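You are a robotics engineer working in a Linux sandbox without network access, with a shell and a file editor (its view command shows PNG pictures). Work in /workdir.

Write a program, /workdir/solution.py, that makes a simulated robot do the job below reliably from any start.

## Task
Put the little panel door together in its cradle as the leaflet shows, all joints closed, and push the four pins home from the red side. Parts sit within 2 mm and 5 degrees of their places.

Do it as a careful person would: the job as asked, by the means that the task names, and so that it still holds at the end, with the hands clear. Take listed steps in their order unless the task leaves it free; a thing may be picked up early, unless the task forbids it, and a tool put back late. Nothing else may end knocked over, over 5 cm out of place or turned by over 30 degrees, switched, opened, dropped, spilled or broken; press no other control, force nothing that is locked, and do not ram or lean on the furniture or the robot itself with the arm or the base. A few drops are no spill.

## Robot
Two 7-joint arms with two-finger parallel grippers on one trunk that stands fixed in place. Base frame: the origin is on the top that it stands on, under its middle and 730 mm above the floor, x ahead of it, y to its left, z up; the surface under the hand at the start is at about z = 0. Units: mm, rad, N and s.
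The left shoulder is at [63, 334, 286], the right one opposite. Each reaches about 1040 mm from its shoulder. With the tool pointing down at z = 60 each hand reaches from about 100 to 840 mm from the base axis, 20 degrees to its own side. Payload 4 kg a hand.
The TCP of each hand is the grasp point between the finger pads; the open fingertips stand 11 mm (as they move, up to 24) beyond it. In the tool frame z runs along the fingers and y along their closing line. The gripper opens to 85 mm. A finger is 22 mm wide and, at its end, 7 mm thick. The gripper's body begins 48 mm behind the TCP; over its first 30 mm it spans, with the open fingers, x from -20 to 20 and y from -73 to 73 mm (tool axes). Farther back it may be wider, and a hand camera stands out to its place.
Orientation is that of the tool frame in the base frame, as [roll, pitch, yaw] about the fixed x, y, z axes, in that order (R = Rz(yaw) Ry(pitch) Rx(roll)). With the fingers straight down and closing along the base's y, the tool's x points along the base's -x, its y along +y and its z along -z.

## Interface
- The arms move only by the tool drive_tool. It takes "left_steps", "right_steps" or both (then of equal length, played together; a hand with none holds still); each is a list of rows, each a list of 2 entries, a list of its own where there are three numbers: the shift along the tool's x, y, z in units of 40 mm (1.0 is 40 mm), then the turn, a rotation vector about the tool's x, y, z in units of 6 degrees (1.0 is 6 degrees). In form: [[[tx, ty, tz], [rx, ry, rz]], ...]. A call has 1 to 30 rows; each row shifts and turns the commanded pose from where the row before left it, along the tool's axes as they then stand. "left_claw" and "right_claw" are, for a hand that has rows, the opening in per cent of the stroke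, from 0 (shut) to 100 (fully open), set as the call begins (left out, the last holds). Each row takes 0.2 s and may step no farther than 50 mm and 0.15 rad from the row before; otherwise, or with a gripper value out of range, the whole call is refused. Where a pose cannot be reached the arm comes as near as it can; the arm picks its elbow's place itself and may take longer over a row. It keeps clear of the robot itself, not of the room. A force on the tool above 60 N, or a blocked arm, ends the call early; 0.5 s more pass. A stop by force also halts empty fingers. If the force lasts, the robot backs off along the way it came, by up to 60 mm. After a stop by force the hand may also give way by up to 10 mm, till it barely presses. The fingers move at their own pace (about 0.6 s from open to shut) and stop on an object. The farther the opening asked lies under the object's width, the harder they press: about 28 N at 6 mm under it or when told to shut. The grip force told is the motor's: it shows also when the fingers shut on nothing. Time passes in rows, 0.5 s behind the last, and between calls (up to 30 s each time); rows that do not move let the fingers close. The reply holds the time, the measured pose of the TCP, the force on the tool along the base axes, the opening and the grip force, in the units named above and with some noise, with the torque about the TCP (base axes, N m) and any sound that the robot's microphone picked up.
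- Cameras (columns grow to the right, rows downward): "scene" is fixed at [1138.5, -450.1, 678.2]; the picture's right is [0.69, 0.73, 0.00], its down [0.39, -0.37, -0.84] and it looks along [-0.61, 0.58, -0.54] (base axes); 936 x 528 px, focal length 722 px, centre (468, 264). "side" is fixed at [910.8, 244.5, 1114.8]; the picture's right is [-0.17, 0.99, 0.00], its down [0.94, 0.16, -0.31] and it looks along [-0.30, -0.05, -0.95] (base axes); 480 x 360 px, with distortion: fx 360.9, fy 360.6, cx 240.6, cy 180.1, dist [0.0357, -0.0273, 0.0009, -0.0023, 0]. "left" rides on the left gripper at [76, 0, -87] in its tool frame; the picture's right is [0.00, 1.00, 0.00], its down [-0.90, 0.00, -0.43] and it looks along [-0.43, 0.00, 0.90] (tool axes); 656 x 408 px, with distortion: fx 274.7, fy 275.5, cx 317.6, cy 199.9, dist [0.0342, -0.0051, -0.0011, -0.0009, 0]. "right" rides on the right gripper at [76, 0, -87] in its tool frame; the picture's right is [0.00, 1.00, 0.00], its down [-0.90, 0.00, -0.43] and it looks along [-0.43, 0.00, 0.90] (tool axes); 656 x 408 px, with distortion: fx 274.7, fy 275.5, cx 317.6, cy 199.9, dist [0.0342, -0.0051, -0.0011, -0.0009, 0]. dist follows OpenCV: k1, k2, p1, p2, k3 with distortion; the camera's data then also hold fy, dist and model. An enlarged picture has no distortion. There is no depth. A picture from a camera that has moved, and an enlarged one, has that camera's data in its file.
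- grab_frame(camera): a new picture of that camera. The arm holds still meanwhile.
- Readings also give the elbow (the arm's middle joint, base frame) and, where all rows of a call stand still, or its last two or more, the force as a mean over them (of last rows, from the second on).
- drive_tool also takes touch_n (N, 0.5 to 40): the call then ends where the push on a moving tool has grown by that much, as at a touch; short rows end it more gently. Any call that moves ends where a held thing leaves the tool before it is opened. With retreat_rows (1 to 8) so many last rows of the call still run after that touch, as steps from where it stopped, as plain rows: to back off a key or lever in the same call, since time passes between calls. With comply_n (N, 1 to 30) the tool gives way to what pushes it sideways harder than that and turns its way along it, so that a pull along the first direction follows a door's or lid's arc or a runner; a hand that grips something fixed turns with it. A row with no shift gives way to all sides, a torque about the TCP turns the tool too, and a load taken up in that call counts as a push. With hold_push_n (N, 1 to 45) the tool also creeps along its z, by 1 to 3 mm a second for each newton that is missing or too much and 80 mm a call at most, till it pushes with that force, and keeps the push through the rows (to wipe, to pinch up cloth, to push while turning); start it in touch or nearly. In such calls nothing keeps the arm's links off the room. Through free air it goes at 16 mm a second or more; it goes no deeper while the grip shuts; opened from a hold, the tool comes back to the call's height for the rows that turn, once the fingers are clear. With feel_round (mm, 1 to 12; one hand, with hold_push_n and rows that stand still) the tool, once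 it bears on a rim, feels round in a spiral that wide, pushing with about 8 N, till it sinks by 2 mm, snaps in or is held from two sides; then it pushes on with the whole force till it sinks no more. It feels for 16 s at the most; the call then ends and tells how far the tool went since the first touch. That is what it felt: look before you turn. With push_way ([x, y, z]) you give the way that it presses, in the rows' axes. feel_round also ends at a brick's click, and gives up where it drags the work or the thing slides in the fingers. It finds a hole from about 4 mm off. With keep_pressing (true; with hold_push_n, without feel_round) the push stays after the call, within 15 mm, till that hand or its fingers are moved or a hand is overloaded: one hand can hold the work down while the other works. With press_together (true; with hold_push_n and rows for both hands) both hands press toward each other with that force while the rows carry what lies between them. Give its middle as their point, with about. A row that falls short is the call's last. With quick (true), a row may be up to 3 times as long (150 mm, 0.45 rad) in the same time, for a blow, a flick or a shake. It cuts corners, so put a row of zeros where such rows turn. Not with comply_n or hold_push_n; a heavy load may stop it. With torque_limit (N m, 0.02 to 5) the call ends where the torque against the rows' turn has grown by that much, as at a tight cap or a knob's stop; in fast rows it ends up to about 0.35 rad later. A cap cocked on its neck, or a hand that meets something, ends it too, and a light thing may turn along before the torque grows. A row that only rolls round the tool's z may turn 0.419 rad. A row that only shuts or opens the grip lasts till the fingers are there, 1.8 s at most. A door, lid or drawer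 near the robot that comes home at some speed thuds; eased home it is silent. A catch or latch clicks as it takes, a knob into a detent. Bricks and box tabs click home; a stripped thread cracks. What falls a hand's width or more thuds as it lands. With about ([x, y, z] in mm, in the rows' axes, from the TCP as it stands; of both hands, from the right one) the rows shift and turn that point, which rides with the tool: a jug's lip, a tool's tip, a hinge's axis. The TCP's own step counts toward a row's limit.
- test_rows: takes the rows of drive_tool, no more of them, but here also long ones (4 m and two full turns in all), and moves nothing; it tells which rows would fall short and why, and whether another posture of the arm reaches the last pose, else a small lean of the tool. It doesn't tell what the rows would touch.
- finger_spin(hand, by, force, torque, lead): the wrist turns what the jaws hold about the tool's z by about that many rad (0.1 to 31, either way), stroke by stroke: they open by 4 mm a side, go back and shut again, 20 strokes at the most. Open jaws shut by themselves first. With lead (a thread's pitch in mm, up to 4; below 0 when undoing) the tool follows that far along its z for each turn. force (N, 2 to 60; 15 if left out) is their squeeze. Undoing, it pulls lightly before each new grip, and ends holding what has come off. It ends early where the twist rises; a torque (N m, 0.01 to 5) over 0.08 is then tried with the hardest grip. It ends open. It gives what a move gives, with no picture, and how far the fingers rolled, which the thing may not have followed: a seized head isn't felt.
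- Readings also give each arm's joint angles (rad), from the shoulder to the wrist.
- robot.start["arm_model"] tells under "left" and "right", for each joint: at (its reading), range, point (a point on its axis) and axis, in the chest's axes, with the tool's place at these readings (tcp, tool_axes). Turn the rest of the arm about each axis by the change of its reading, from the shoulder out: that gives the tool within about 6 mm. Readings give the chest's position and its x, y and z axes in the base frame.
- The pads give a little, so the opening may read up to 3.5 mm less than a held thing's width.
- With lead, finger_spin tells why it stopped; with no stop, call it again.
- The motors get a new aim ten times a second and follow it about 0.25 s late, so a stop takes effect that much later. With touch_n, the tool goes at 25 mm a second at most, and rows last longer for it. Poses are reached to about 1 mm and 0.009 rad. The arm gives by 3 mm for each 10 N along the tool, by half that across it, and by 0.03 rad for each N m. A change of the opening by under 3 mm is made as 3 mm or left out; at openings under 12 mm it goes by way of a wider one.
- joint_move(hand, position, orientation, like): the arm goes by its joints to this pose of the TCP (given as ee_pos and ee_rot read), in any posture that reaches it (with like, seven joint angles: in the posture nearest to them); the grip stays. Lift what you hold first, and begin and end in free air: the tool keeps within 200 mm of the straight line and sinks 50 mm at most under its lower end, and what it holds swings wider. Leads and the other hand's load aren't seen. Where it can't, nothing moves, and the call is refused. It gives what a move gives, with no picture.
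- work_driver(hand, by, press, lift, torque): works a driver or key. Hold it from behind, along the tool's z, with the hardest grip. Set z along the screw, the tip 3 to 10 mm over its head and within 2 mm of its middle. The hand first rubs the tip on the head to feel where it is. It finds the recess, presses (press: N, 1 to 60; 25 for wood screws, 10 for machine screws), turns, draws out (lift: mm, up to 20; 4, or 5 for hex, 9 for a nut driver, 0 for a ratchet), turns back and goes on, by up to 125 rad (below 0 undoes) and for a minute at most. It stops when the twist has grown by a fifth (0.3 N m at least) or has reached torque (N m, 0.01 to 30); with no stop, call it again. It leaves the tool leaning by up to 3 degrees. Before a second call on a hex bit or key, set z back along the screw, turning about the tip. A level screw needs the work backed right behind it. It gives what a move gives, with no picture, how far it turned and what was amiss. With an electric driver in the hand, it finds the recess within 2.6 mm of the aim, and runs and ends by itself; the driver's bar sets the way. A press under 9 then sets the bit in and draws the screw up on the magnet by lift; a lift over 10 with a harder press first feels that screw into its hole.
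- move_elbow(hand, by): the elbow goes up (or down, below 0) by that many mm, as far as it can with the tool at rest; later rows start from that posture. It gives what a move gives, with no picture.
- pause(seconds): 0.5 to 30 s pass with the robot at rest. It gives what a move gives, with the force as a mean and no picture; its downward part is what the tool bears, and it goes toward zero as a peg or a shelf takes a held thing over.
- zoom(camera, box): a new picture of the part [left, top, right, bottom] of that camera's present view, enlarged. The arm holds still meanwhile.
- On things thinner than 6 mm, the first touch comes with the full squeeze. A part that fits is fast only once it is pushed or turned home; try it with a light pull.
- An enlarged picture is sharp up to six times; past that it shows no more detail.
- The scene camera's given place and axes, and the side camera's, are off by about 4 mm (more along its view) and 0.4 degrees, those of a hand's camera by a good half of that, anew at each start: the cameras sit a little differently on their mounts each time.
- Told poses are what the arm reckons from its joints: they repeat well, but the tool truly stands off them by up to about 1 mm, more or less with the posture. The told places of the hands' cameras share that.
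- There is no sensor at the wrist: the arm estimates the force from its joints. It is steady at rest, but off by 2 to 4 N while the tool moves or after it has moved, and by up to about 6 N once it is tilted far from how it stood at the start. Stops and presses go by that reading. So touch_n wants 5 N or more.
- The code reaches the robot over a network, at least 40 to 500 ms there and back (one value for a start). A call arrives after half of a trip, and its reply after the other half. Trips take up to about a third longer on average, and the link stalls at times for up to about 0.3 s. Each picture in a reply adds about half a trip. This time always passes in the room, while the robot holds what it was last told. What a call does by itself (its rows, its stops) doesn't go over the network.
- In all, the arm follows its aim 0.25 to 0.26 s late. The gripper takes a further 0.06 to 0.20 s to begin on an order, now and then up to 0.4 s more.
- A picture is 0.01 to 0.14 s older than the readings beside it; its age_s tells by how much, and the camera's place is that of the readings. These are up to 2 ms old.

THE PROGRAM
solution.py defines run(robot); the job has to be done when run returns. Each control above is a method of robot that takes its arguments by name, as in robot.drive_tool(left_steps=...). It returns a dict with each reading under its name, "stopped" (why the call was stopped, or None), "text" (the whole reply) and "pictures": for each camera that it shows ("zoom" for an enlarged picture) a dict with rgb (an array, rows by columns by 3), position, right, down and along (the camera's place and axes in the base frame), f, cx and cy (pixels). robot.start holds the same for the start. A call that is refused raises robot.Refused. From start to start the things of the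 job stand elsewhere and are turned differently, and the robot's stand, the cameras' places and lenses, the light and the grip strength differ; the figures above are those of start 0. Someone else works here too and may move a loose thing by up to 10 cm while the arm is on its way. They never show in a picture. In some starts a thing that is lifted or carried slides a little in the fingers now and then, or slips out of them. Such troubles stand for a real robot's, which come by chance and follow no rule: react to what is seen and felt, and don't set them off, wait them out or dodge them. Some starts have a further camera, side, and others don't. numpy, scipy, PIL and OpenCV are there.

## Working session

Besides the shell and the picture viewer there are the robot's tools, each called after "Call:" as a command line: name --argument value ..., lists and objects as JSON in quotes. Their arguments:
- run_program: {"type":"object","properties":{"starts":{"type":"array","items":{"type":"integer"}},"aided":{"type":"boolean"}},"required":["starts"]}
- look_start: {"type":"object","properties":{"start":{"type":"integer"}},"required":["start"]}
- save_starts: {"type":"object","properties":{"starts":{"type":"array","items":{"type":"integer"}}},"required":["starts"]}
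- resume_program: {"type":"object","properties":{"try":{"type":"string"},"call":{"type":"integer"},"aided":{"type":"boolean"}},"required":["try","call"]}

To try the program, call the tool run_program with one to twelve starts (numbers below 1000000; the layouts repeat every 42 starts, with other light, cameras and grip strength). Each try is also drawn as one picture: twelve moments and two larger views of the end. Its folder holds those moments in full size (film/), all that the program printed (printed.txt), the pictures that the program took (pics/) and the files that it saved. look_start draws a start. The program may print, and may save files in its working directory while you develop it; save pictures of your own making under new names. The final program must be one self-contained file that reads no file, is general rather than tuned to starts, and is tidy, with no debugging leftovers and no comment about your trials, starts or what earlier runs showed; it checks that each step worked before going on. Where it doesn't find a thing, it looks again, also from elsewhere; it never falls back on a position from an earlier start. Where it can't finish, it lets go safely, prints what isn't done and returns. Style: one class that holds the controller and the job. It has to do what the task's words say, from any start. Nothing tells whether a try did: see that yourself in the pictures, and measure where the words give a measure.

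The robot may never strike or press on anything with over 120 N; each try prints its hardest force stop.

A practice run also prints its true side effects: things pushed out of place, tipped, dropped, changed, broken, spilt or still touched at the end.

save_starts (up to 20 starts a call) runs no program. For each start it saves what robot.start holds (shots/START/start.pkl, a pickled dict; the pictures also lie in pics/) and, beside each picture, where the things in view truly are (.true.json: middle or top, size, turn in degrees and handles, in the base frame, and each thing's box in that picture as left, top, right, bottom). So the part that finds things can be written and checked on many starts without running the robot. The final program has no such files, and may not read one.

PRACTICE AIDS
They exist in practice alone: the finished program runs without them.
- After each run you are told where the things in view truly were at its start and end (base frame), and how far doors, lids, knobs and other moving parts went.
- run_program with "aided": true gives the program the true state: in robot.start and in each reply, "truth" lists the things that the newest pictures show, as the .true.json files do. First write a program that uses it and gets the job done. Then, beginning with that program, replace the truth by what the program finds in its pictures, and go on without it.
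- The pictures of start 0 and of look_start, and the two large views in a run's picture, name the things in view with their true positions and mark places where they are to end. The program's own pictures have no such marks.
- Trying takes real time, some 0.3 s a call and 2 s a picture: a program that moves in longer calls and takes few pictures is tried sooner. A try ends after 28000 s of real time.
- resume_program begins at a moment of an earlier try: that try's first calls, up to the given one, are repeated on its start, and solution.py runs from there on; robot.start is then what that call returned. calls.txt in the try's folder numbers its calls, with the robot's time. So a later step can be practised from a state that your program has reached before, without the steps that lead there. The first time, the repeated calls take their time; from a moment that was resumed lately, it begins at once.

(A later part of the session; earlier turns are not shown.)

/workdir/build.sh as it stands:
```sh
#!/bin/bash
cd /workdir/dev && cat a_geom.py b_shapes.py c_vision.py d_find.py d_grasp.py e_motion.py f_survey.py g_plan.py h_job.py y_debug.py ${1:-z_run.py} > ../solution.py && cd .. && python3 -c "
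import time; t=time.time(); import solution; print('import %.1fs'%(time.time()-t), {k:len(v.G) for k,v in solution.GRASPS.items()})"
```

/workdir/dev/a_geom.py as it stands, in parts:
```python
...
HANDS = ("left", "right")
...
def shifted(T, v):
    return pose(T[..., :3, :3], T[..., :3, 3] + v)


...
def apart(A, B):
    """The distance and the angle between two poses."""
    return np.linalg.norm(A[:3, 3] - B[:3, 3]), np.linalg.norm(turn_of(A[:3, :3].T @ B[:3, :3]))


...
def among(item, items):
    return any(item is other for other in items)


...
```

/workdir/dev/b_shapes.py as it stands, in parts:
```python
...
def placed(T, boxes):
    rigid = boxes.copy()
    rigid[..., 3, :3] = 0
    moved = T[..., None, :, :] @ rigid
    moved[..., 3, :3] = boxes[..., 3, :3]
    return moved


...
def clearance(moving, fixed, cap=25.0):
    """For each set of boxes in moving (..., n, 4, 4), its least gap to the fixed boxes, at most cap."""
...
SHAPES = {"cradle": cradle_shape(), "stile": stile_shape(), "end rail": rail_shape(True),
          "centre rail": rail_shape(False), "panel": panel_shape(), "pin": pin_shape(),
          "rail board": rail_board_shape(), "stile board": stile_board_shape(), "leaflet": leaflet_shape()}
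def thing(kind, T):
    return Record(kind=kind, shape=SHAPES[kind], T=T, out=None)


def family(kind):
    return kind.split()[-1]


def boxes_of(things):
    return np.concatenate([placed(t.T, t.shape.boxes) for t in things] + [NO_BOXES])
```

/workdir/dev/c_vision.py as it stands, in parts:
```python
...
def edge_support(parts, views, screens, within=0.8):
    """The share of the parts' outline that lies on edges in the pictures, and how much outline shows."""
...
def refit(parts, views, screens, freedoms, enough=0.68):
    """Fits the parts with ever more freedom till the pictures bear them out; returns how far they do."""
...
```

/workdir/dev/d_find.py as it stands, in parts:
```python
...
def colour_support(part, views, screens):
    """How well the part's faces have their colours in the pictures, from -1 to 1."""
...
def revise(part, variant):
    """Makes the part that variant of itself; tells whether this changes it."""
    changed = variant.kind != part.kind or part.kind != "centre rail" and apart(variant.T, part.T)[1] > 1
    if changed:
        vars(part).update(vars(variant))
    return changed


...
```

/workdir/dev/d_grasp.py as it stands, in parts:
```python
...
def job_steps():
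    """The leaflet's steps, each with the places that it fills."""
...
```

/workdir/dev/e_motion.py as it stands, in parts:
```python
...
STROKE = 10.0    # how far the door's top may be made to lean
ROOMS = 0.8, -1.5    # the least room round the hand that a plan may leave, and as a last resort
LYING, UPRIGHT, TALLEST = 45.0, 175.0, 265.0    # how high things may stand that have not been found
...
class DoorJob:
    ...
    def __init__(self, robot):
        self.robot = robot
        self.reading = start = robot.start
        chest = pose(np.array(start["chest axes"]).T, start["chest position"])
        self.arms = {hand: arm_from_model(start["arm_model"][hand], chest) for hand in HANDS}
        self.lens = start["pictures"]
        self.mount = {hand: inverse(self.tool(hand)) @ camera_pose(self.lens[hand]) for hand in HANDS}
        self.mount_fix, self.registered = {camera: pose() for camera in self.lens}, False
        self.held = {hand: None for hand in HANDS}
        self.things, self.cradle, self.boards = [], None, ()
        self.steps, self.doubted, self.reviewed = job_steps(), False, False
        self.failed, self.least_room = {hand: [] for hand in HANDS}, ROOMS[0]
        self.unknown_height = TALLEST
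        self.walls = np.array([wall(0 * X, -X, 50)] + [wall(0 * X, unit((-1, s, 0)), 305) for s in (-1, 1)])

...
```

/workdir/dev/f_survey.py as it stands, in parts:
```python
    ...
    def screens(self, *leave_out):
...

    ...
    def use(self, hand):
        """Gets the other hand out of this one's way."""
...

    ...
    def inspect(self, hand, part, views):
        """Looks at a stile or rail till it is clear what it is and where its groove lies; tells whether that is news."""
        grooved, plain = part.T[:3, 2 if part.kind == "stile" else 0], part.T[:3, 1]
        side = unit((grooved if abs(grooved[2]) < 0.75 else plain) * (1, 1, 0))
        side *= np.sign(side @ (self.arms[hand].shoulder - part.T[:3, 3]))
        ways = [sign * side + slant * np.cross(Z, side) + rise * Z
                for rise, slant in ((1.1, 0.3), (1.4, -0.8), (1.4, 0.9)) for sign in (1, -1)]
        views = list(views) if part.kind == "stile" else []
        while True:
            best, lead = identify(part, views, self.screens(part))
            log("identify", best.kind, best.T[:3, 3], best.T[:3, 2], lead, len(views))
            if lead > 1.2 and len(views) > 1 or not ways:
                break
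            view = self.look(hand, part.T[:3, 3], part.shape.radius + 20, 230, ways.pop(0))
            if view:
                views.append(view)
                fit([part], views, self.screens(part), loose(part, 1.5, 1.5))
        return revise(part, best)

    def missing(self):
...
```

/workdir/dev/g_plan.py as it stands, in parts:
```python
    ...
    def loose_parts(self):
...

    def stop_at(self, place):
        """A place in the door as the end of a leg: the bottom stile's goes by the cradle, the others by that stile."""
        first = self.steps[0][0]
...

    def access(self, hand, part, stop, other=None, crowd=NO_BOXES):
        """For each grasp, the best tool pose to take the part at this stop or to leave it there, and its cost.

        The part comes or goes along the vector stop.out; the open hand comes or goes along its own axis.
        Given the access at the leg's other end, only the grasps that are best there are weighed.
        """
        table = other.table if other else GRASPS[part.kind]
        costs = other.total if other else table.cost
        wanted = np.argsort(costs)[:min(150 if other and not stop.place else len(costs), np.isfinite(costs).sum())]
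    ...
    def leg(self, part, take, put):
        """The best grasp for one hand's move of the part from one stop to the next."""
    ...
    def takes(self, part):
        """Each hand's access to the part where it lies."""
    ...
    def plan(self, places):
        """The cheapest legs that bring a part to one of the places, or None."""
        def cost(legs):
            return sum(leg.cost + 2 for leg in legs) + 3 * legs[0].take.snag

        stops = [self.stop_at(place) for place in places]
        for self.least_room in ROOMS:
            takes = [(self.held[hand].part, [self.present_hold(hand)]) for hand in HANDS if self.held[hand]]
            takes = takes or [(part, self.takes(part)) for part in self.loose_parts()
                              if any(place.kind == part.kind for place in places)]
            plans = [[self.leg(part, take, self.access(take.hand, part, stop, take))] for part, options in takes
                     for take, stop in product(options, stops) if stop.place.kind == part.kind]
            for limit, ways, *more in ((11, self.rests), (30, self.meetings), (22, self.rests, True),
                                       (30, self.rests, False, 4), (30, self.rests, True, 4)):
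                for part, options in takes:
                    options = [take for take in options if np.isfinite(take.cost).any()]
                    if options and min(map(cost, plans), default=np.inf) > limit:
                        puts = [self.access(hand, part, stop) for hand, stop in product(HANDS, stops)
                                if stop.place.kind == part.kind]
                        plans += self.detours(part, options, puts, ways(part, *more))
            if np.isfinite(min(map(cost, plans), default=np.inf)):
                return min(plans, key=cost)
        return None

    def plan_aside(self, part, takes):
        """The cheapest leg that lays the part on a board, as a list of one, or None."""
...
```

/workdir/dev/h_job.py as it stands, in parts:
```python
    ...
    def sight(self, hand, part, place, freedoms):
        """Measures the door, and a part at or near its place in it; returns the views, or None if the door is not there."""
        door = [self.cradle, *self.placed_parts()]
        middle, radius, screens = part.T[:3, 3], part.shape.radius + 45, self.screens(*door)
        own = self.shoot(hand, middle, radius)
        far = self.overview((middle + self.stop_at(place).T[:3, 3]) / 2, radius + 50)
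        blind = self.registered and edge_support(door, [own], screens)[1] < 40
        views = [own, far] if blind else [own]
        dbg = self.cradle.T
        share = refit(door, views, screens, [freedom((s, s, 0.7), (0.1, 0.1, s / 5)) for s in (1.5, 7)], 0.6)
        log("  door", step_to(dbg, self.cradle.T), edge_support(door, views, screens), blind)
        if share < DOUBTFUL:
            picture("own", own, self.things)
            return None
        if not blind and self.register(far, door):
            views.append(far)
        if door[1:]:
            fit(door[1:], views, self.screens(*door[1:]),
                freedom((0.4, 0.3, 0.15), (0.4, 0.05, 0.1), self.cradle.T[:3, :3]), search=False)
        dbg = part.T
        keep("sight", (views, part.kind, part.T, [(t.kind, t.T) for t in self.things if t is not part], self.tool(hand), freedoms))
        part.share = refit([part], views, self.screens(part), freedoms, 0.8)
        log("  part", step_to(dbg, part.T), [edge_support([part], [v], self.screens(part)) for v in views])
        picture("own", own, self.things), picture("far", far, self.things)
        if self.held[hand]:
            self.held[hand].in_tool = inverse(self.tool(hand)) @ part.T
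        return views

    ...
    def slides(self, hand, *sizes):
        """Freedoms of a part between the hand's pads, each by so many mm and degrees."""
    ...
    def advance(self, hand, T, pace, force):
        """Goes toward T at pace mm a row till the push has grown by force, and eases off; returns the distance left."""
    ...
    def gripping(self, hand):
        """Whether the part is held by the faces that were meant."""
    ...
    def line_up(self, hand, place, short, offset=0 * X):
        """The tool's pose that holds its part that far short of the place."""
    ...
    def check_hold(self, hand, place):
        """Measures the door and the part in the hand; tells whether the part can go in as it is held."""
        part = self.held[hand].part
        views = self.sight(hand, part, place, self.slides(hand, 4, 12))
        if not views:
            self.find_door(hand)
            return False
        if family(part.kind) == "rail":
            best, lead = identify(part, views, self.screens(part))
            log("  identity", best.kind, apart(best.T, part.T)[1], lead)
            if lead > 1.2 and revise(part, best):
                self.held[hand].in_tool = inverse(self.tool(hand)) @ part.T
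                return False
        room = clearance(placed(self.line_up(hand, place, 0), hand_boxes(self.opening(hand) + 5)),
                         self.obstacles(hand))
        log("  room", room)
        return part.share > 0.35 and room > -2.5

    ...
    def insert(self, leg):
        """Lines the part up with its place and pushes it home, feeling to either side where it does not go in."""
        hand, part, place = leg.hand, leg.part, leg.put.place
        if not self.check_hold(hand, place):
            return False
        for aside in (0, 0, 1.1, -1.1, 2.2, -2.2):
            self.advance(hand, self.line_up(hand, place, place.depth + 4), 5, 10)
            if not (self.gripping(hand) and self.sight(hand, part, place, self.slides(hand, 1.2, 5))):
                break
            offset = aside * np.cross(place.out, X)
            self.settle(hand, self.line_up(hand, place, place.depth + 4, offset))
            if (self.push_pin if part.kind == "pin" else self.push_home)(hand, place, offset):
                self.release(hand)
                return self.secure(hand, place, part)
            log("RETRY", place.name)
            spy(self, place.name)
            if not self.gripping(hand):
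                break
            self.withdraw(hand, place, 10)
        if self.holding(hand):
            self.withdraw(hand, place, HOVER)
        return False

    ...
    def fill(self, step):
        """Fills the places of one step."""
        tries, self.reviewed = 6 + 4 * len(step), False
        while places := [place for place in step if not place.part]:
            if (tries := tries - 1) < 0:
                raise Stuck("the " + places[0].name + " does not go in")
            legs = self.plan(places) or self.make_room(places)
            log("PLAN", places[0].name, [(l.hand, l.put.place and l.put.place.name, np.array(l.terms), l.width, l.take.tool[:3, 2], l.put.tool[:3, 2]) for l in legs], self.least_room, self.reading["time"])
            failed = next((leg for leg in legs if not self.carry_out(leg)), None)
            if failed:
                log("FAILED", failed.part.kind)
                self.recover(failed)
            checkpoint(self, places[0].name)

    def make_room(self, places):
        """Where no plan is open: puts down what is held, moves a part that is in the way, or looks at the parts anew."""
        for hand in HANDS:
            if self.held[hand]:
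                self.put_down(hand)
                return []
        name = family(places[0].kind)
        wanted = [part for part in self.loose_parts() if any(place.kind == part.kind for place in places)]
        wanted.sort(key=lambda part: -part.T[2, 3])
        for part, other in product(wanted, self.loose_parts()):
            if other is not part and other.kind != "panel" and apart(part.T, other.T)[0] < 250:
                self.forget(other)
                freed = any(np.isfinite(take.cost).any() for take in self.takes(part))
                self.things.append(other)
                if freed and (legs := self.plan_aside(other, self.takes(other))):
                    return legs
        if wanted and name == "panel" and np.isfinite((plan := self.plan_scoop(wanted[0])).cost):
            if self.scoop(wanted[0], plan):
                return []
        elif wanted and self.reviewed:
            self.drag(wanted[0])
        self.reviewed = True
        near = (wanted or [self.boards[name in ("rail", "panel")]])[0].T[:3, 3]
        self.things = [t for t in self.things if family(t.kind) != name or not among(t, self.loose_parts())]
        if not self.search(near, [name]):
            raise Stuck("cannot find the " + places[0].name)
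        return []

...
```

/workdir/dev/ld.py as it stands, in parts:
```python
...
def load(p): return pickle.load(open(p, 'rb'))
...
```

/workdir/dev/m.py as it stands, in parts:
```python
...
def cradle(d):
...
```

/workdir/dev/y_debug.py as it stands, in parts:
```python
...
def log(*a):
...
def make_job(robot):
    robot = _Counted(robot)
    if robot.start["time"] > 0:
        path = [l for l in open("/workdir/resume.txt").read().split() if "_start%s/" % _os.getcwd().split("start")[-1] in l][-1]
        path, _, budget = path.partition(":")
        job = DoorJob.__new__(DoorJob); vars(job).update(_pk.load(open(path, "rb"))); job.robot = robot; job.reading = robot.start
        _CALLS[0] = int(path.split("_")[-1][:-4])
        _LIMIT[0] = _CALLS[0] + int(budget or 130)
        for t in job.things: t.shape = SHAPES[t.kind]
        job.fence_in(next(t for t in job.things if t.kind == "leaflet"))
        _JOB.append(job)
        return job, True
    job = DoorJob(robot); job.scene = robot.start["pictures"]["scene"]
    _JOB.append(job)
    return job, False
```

```bash
cd /workdir && python3 - <<'E'
def sub(path, old, new):
    s=open(path).read(); assert s.count(old)==1, (path, old); open(path,'w').write(s.replace(old,new))
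sub('dev/d_find.py','''variant.kind != part.kind or part.kind != "centre rail" and apart(variant.T, part.T)[1] > 1''','''variant.kind != part.kind or apart(variant.T, part.T)[1] > 1''')
sub('dev/f_survey.py',"        return revise(part, best)\n","        return lead > 0.3 and revise(part, best)\n")
sub('dev/h_job.py','''        if family(part.kind) == "rail":
            seen = thing(part.kind, part.T)
            if self.inspect(hand, part, []):
                place.part, part.out = None, self.stop_at(place).out
            else:
                part.T = seen.T
        return place.part is part
''','''        if family(part.kind) == "rail":
            self.use(hand)
            if self.inspect(hand, part, []):
                place.part, part.out = None, self.stop_at(place).out
                return False
            part.T = self.stop_at(place).T
        return True
''')
sub('dev/g_plan.py','''    def access(self, hand''','''    def blockers(self, place):
        """The loose parts that lie in the place or in the way into it."""
        stop, held = self.stop_at(place), [hold.part for hold in self.held.values() if hold]
        way = placed(shifted(stop.T, np.linspace(0, 0.7, 3)[:, None] * stop.out), SHAPES[place.kind].boxes)
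        return [part for part in self.loose_parts() if not among(part, held) and clearance(way, boxes_of([part])).min() < -1.5]

    def access(self, hand''')
sub('dev/g_plan.py','''        stops = [self.stop_at(place) for place in places]
        for self.least_room in ROOMS:''','''        def stops_for(part):
            return [self.stop_at(place) for place in places
                    if place.kind == part.kind and all(other is part for other in self.blockers(place))]

        for self.least_room in ROOMS:''')
sub('dev/g_plan.py','''            takes = takes or [(part, self.takes(part)) for part in self.loose_parts()
                              if any(place.kind == part.kind for place in places)]
            plans = [[self.leg(part, take, self.access(take.hand, part, stop, take))] for part, options in takes
                     for take, stop in product(options, stops) if stop.place.kind == part.kind]
''','''            takes = takes or [(part, self.takes(part)) for part in self.loose_parts() if stops_for(part)]
            plans = [[self.leg(part, take, self.access(take.hand, part, stop, take))] for part, options in takes
                     for take, stop in product(options, stops_for(part))]
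''')
sub('dev/g_plan.py','''                        puts = [self.access(hand, part, stop) for hand, stop in product(HANDS, stops)
                                if stop.place.kind == part.kind]
''','''                        puts = [self.access(hand, part, stop) for hand, stop in product(HANDS, stops_for(part))]
''')
sub('dev/h_job.py','''        name = family(places[0].kind)
        wanted =''','''        for other in (other for place in places for other in self.blockers(place)):
            if legs := self.plan_aside(other, self.takes(other)):
                return legs
        name = family(places[0].kind)
        wanted =''')
sub('dev/h_job.py','''            self.advance(hand, self.line_up(hand, place, place.depth + 4), 5, 10)
            if not (self.gripping(hand) and self.sight(hand, part, place, self.slides(hand, 1.2, 5))):
                break
''','''            self.advance(hand, self.line_up(hand, place, place.depth + 4), 5, 10)
            before = self.cradle.T
            if not (self.gripping(hand) and self.sight(hand, part, place, self.slides(hand, 1.2, 5))):
                break
            self.slid += max(apart(before, self.cradle.T)[0] - 2, 0)
            if self.slid > SLIDE:
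                break
''')
sub('dev/h_job.py','''            if (tries := tries - 1) < 0:
''','''            if (tries := tries - 1) < 0 or self.slid > SLIDE:
''')
sub('dev/e_motion.py','''ROOMS = 0.8''','''SLIDE = 25.0    # how far pushes that miss may slide the cradle in all
ROOMS = 0.8''')
sub('dev/e_motion.py','''self.steps, self.doubted, self.reviewed = job_steps(), False, False''','''self.steps, self.doubted, self.reviewed, self.slid = job_steps(), False, False, 0.0''')
sub('dev/y_debug.py','''job = DoorJob.__new__(DoorJob); vars''','''job = DoorJob.__new__(DoorJob); job.slid = 0.0; vars''')
E
./build.sh; cat > /tmp/t.py <<'E'
import sys; sys.path.insert(0,'/workdir/dev')
from lm import *
rows=[]
for f in sorted(glob.glob('/workdir/runs/028_start*/sight_*.pkl')):
    views,kind,T,things,tool,fr=load(f)
    if kind!='pin': continue
    p=thing(kind,T); sc=boxes_of([thing(k,t) for k,t in things])
    sh=refit([p],views,sc,fr,0.8); rows.append((sh,colour_support(p,views,sc),edge_support([p],views,sc)[1],f[-26:]))
rows.sort(key=lambda r:r[1])
for r in rows[:16]: log(r)
rows.sort(key=lambda r:r[0]); print(len(rows))
for r in rows[:12]: log(r)
E
python3 /tmp/t.py
```

```text
import 1.7s {'stile': 752, 'end rail': 1092, 'centre rail': 546, 'panel': 104, 'pin': 712}
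(0.39 -0.83 66.81 /028_start11/sight_480.pkl)
(0.42 -0.62 53.87 /028_start11/sight_476.pkl)
(0.00 0.00 0.00 /028_start17/sight_465.pkl)
(0.00 0.00 0.00 /028_start17/sight_710.pkl)
(0.84 0.01 30.43 /028_start17/sight_636.pkl)
(0.89 0.08 31.33 /028_start17/sight_632.pkl)
(0.82 0.10 55.64 s/028_start7/sight_439.pkl)
(0.85 0.10 28.30 /028_start17/sight_434.pkl)
(0.84 0.19 59.30 /028_start13/sight_315.pkl)
(0.84 0.20 30.36 /028_start17/sight_664.pkl)
(0.75 0.22 50.49 /028_start15/sight_431.pkl)
(0.90 0.22 20.26 s/028_start7/sight_640.pkl)
(0.85 0.23 30.36 /028_start17/sight_650.pkl)
(0.88 0.26 51.81 s/028_start5/sight_403.pkl)
(0.75 0.28 52.09 /028_start15/sight_388.pkl)
(0.85 0.29 74.91 s/028_start5/sight_440.pkl)
175
(0.00 0.00 0.00 /028_start17/sight_465.pkl)
(0.00 0.00 0.00 /028_start17/sight_710.pkl)
(0.39 -0.83 66.81 /028_start11/sight_480.pkl)
(0.42 -0.62 53.87 /028_start11/sight_476.pkl)
(0.69 0.38 49.55 /028_start15/sight_391.pkl)
(0.70 0.70 58.13 /028_start17/sight_348.pkl)
(0.72 0.91 46.87 s/028_start7/sight_474.pkl)
(0.75 0.22 50.49 /028_start15/sight_431.pkl)
(0.75 0.28 52.09 /028_start15/sight_388.pkl)
(0.76 0.63 74.42 /028_start11/sight_358.pkl)
(0.77 0.63 66.97 s/028_start7/sight_456.pkl)
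(0.77 0.43 52.74 /028_start13/sight_404.pkl)
```

```bash
cd /workdir && python3 - <<'E'
def sub(path, old, new):
    s=open(path).read(); assert s.count(old)==1, (path, old); open(path,'w').write(s.replace(old,new))
sub('dev/h_job.py','''        part.share = refit([part], views, self.screens(part), freedoms, 0.8)
''','''        part.share = refit([part], views, self.screens(part), freedoms, 0.8)
        if part.kind == "pin" and colour_support(part, views, self.screens(part)) < -0.35:
            part.share = 0.0
''')
E
./build.sh; grep CHECKPOINT runs/028_start16/log.txt | head -8; grep CHECKPOINT runs/028_start17/log.txt | sed -n 8,14p;  grep -n "" runs/028_start16/calls.txt | wc -l; cat resume.txt | tail -3
```

```text
import 1.5s {'stile': 752, 'end rail': 1092, 'centre rail': 546, 'panel': 104, 'pin': 712}
97 CHECKPOINT survey 253.60
131 CHECKPOINT bottom stile 312.50
163 CHECKPOINT centre rail 363.40
219 CHECKPOINT first end rail 482.60
253 CHECKPOINT first end rail 538.90
330 CHECKPOINT first panel 643.70
391 CHECKPOINT first panel 717.30
430 CHECKPOINT first panel 787.60
326 CHECKPOINT top stile 562.50
365 CHECKPOINT first lower pin 634.90
395 CHECKPOINT first lower pin 702.30
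593 CHECKPOINT first lower pin 1117.50
713 CHECKPOINT first lower pin 1295.40
752 CHECKPOINT first upper pin 1350.00
733
/workdir/runs/021_start3/ck_132.pkl
/workdir/runs/023_start3/ck_140.pkl
/workdir/runs/024_start3/ck_150.pkl
```

```bash
cd /workdir && echo "/workdir/runs/028_start16/ck_219.pkl:130" >> resume.txt; sed -n 217,221p runs/028_start16/calls.txt
```

```text
217 482.6 s drive_tool
218 482.9 s zoom
219 483.3 s zoom
220 488.2 s joint_move
221 489.8 s joint_move
```

Call:
resume_program --try "028_start16" --call 219 --aided true

```text
start 16: the program crashed; ended at 740 s after 130 calls; force stops 0; side effects: door panel0 is still touched; picture: runs/029_start16/film.png
truly, at the start (base frame, mm): door cradle middle [574.0, 162.0, 32.0], turned -5.0 degrees; oak stile middle [558.0, -79.0, 27.0], turned 176.0 degrees; oak stile middle [554.0, -149.0, 27.0], turned 176.0 degrees; drawbore pin middle [418.0, -191.0, 16.0], turned -135.0 degrees; drawbore pin middle [670.0, -37.0, 26.0], turned 156.0 degrees; drawbore pin middle [665.0, -186.0, 16.0], turned 77.0 degrees; drawbore pin middle [584.0, -213.0, 16.0], turned 113.0 degrees; oak end rail middle [700.0, 455.0, 18.0], turned -13.0 degrees; oak centre rail middle [409.0, 585.0, 18.0], turned -62.0 degrees; oak end rail middle [501.0, 513.0, 18.0], turned -9.0 degrees; raised walnut panel middle [653.0, 439.0, 78.0], turned 93.0 degrees; raised walnut panel middle [554.0, 514.0, 78.0], turned 93.0 degrees; door leaflet middle [262.0, 117.0, 133.0], turned 90.0 degrees; stile and pin board middle [553.0, -164.0, 18.0], turned 86.0 degrees; rail and panel board middle [551.0, 474.0, 25.0], turned 93.0 degrees
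truly, at the end (base frame, mm): door cradle middle [574.0, 162.0, 32.0], turned -5.0 degrees; oak stile middle [574.0, 162.0, 57.0], turned -5.0 degrees; oak stile middle [554.0, -149.0, 27.0], turned 176.0 degrees; drawbore pin middle [418.0, -191.0, 16.0], turned -135.0 degrees; drawbore pin middle [670.0, -37.0, 26.0], turned 156.0 degrees; drawbore pin middle [665.0, -186.0, 16.0], turned 77.0 degrees; drawbore pin middle [584.0, -213.0, 16.0], turned 113.0 degrees; oak end rail middle [691.0, 152.0, 134.0], turned 175.0 degrees; oak centre rail middle [575.0, 162.0, 134.0], turned 175.0 degrees; oak end rail middle [457.0, 172.0, 134.0], turned -5.0 degrees; raised walnut panel middle [632.0, 155.0, 289.0], turned 175.0 degrees; raised walnut panel middle [515.0, 167.0, 134.0], turned 175.0 degrees; black star knob middle [415.0, -605.0, 14.0], turned -90.0 degrees; new featherboard middle [316.0, -505.0, 7.0], turned 176.0 degrees; door leaflet middle [262.0, 117.0, 133.0], turned 90.0 degrees
too many calls
```

```bash
cd /workdir && grep -vE "advance|  door|  scene|  part|misfit|  depth|room" runs/029_start16/log.txt | cut -c1-190 | head -60
```

```text
219 PLAN first end rail ((left first end rail [7.2 4.0 3.1] 19.70 [-0.0 -0.3 -1.0] [-0.1 -1.0 -0.3])) 0.80 483.30
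223 hover end rail [-0.2 -0.5 -0.3][-0.2 -0.1 0.0] 0.92 126.75 0.35
226 hover end rail [-0.1 0.1 -0.0][-0.0 -0.0 -0.0] 0.92 122.12 0.42
231 closed [0.2 0.9 -0.2][0.2 0.1 -0.4] 19.50 [-0.8 -0.5 0.2]
234 REFUSED joint_move it found no way there; nothing moved
234 refused left [-0.6 0.7 0.0 1.1 -0.2 1.6 -0.7] [-0.6 0.7 -0.3 1.8 -0.9 1.4 2.5] [514.3 589.8 254.0] [460.0 189.1 267.3]
238   identity end rail 3.14 0.62
253 RESULT first end rail 0.73 0.09 ([-0.1 -0.1] [0.4 0.1]) st[1,0,57]/0 ra[118,0,134]/180 ra[1,0,134]/180 ra[-116,0,134]/180
253 identify centre rail [458.6 170.6 135.0] [-0.0 0.0 1.0] 0.00 0
257 identify end rail [458.3 170.4 134.3] [0.0 0.0 1.0] 0.12 1
260 identify end rail [458.6 170.4 134.4] [0.0 -0.0 1.0] 1.24 2
260 FAILED end rail
260 CHECKPOINT first end rail 554.80
260 PLAN first end rail ((left first end rail [0.0 0.0 0.0] 36.00 [-0.0 -0.5 -0.9] [0.0 0.5 -0.9])) 0.80 554.80
264 hover end rail [-0.1 0.1 0.1][0.3 -0.3 -0.0] 0.83 98.26 0.44
267 hover end rail [0.2 -0.0 -0.1][-0.5 -0.1 0.6] 0.75 104.60 0.48
272 closed [-0.7 -0.0 0.2][0.0 0.1 -0.1] 35.90 [0.4 0.8 0.3]
277   identity end rail 0.00 0.00
292 RESULT first end rail 0.78 0.03 ([0.0 0.0] [0.8 0.0]) st[1,0,57]/0 ra[117,0,134]/180 ra[1,0,134]/180 ra[-117,0,134]/180
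292 identify centre rail [458.1 170.8 134.4] [0.0 0.0 1.0] 0.00 0
295 identify end rail [458.8 170.7 134.2] [-0.0 -0.0 1.0] 0.83 1
298 identify end rail [458.7 170.6 134.5] [0.0 -0.0 1.0] 1.03 2
301 identify end rail [458.7 170.6 134.4] [-0.0 0.0 1.0] 2.00 3
301 CHECKPOINT first end rail 643.90
301 PLAN first panel ((left first panel [0.0 0.0 0.0] 13.80 [0.0 -0.0 -1.0] [-0.0 -0.0 -1.0])) 0.80 643.90
304 hover panel [-0.5 -0.5 -0.3][0.1 0.1 -0.1] 0.75 130.45 0.94
307 hover panel [-0.0 0.2 -0.2][-0.1 0.1 0.0] 0.77 139.00 0.93
312 closed [-0.4 -0.5 -0.9][-0.0 -0.2 -0.2] 14.00 [0.5 -0.1 0.3]
333 RESULT first panel 0.73 0.11 ([-0.1 -0.1] [0.8 1.4]) st[0,0,57]/0 ra[117,0,134]/180 ra[1,0,134]/180 ra[-117,0,134]/180 pa[-59,0,134]/0
333 CHECKPOINT first panel 707.00
333 PLAN second panel ((left second panel [0.0 0.0 0.2] 13.80 [-0.0 -0.0 -1.0] [-0.0 0.0 -1.0])) 0.80 707.00
336 hover panel [0.3 0.1 -0.3][0.0 -0.0 0.1] 0.75 132.73 0.86
339 hover panel [-0.2 0.0 -0.3][-0.1 0.0 -0.1] 0.77 143.18 0.89
344 closed [0.1 0.6 -0.3][0.1 0.1 0.1] 14.00 [-0.3 -1.7 -0.1]
```

```bash
cd /workdir && ls && wc -l dev/*.py solution.py && cat build.sh && cp -r dev bak/dev_$(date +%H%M)
```

```text
bak
build.sh
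dev
lst.py
lst2.py
mont.py
pics
resume.txt
runs
shots
solution.py
start0
   169 dev/a_geom.py
   289 dev/b_shapes.py
    60 dev/base.py
   242 dev/c_vision.py
   391 dev/d_find.py
   120 dev/d_grasp.py
    31 dev/e1.py
   251 dev/e_motion.py
   172 dev/f_survey.py
   184 dev/g_plan.py
    22 dev/gr.py
    25 dev/gr2.py
    46 dev/gr3.py
   601 dev/h_job.py
    11 dev/k.py
    16 dev/ld.py
    27 dev/lm.py
    15 dev/lm2.py
   119 dev/m.py
    14 dev/m1.py
     8 dev/m2.py
    18 dev/m3.py
    16 dev/m4.py
   182 dev/old_g_job.py
    25 dev/p1.py
    15 dev/pn.py
    15 dev/pn2.py
    15 dev/sheet.py
    10 dev/t1.py
    13 dev/top.py
    40 dev/tri.py
     3 dev/v1.py
     7 dev/v2.py
     8 dev/v3.py
     9 dev/v4.py
    15 dev/v5.py
    18 dev/v6.py
    18 dev/v7.py
    16 dev/w1.py
     5 dev/w2.py
     6 dev/w3.py
    14 dev/w4.py
    12 dev/w5.py
    17 dev/w6.py
    82 dev/y_debug.py
    48 dev/z_collect.py
     4 dev/z_run.py
     6 dev/z_scoop.py
  2505 solution.py
  5955 total
#!/bin/bash
cd /workdir/dev && cat a_geom.py b_shapes.py c_vision.py d_find.py d_grasp.py e_motion.py f_survey.py g_plan.py h_job.py y_debug.py ${1:-z_run.py} > ../solution.py && cd .. && python3 -c "
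import time; t=time.time(); import solution; print('import %.1fs'%(time.time()-t), {k:len(v.G) for k,v in solution.GRASPS.items()})"
```

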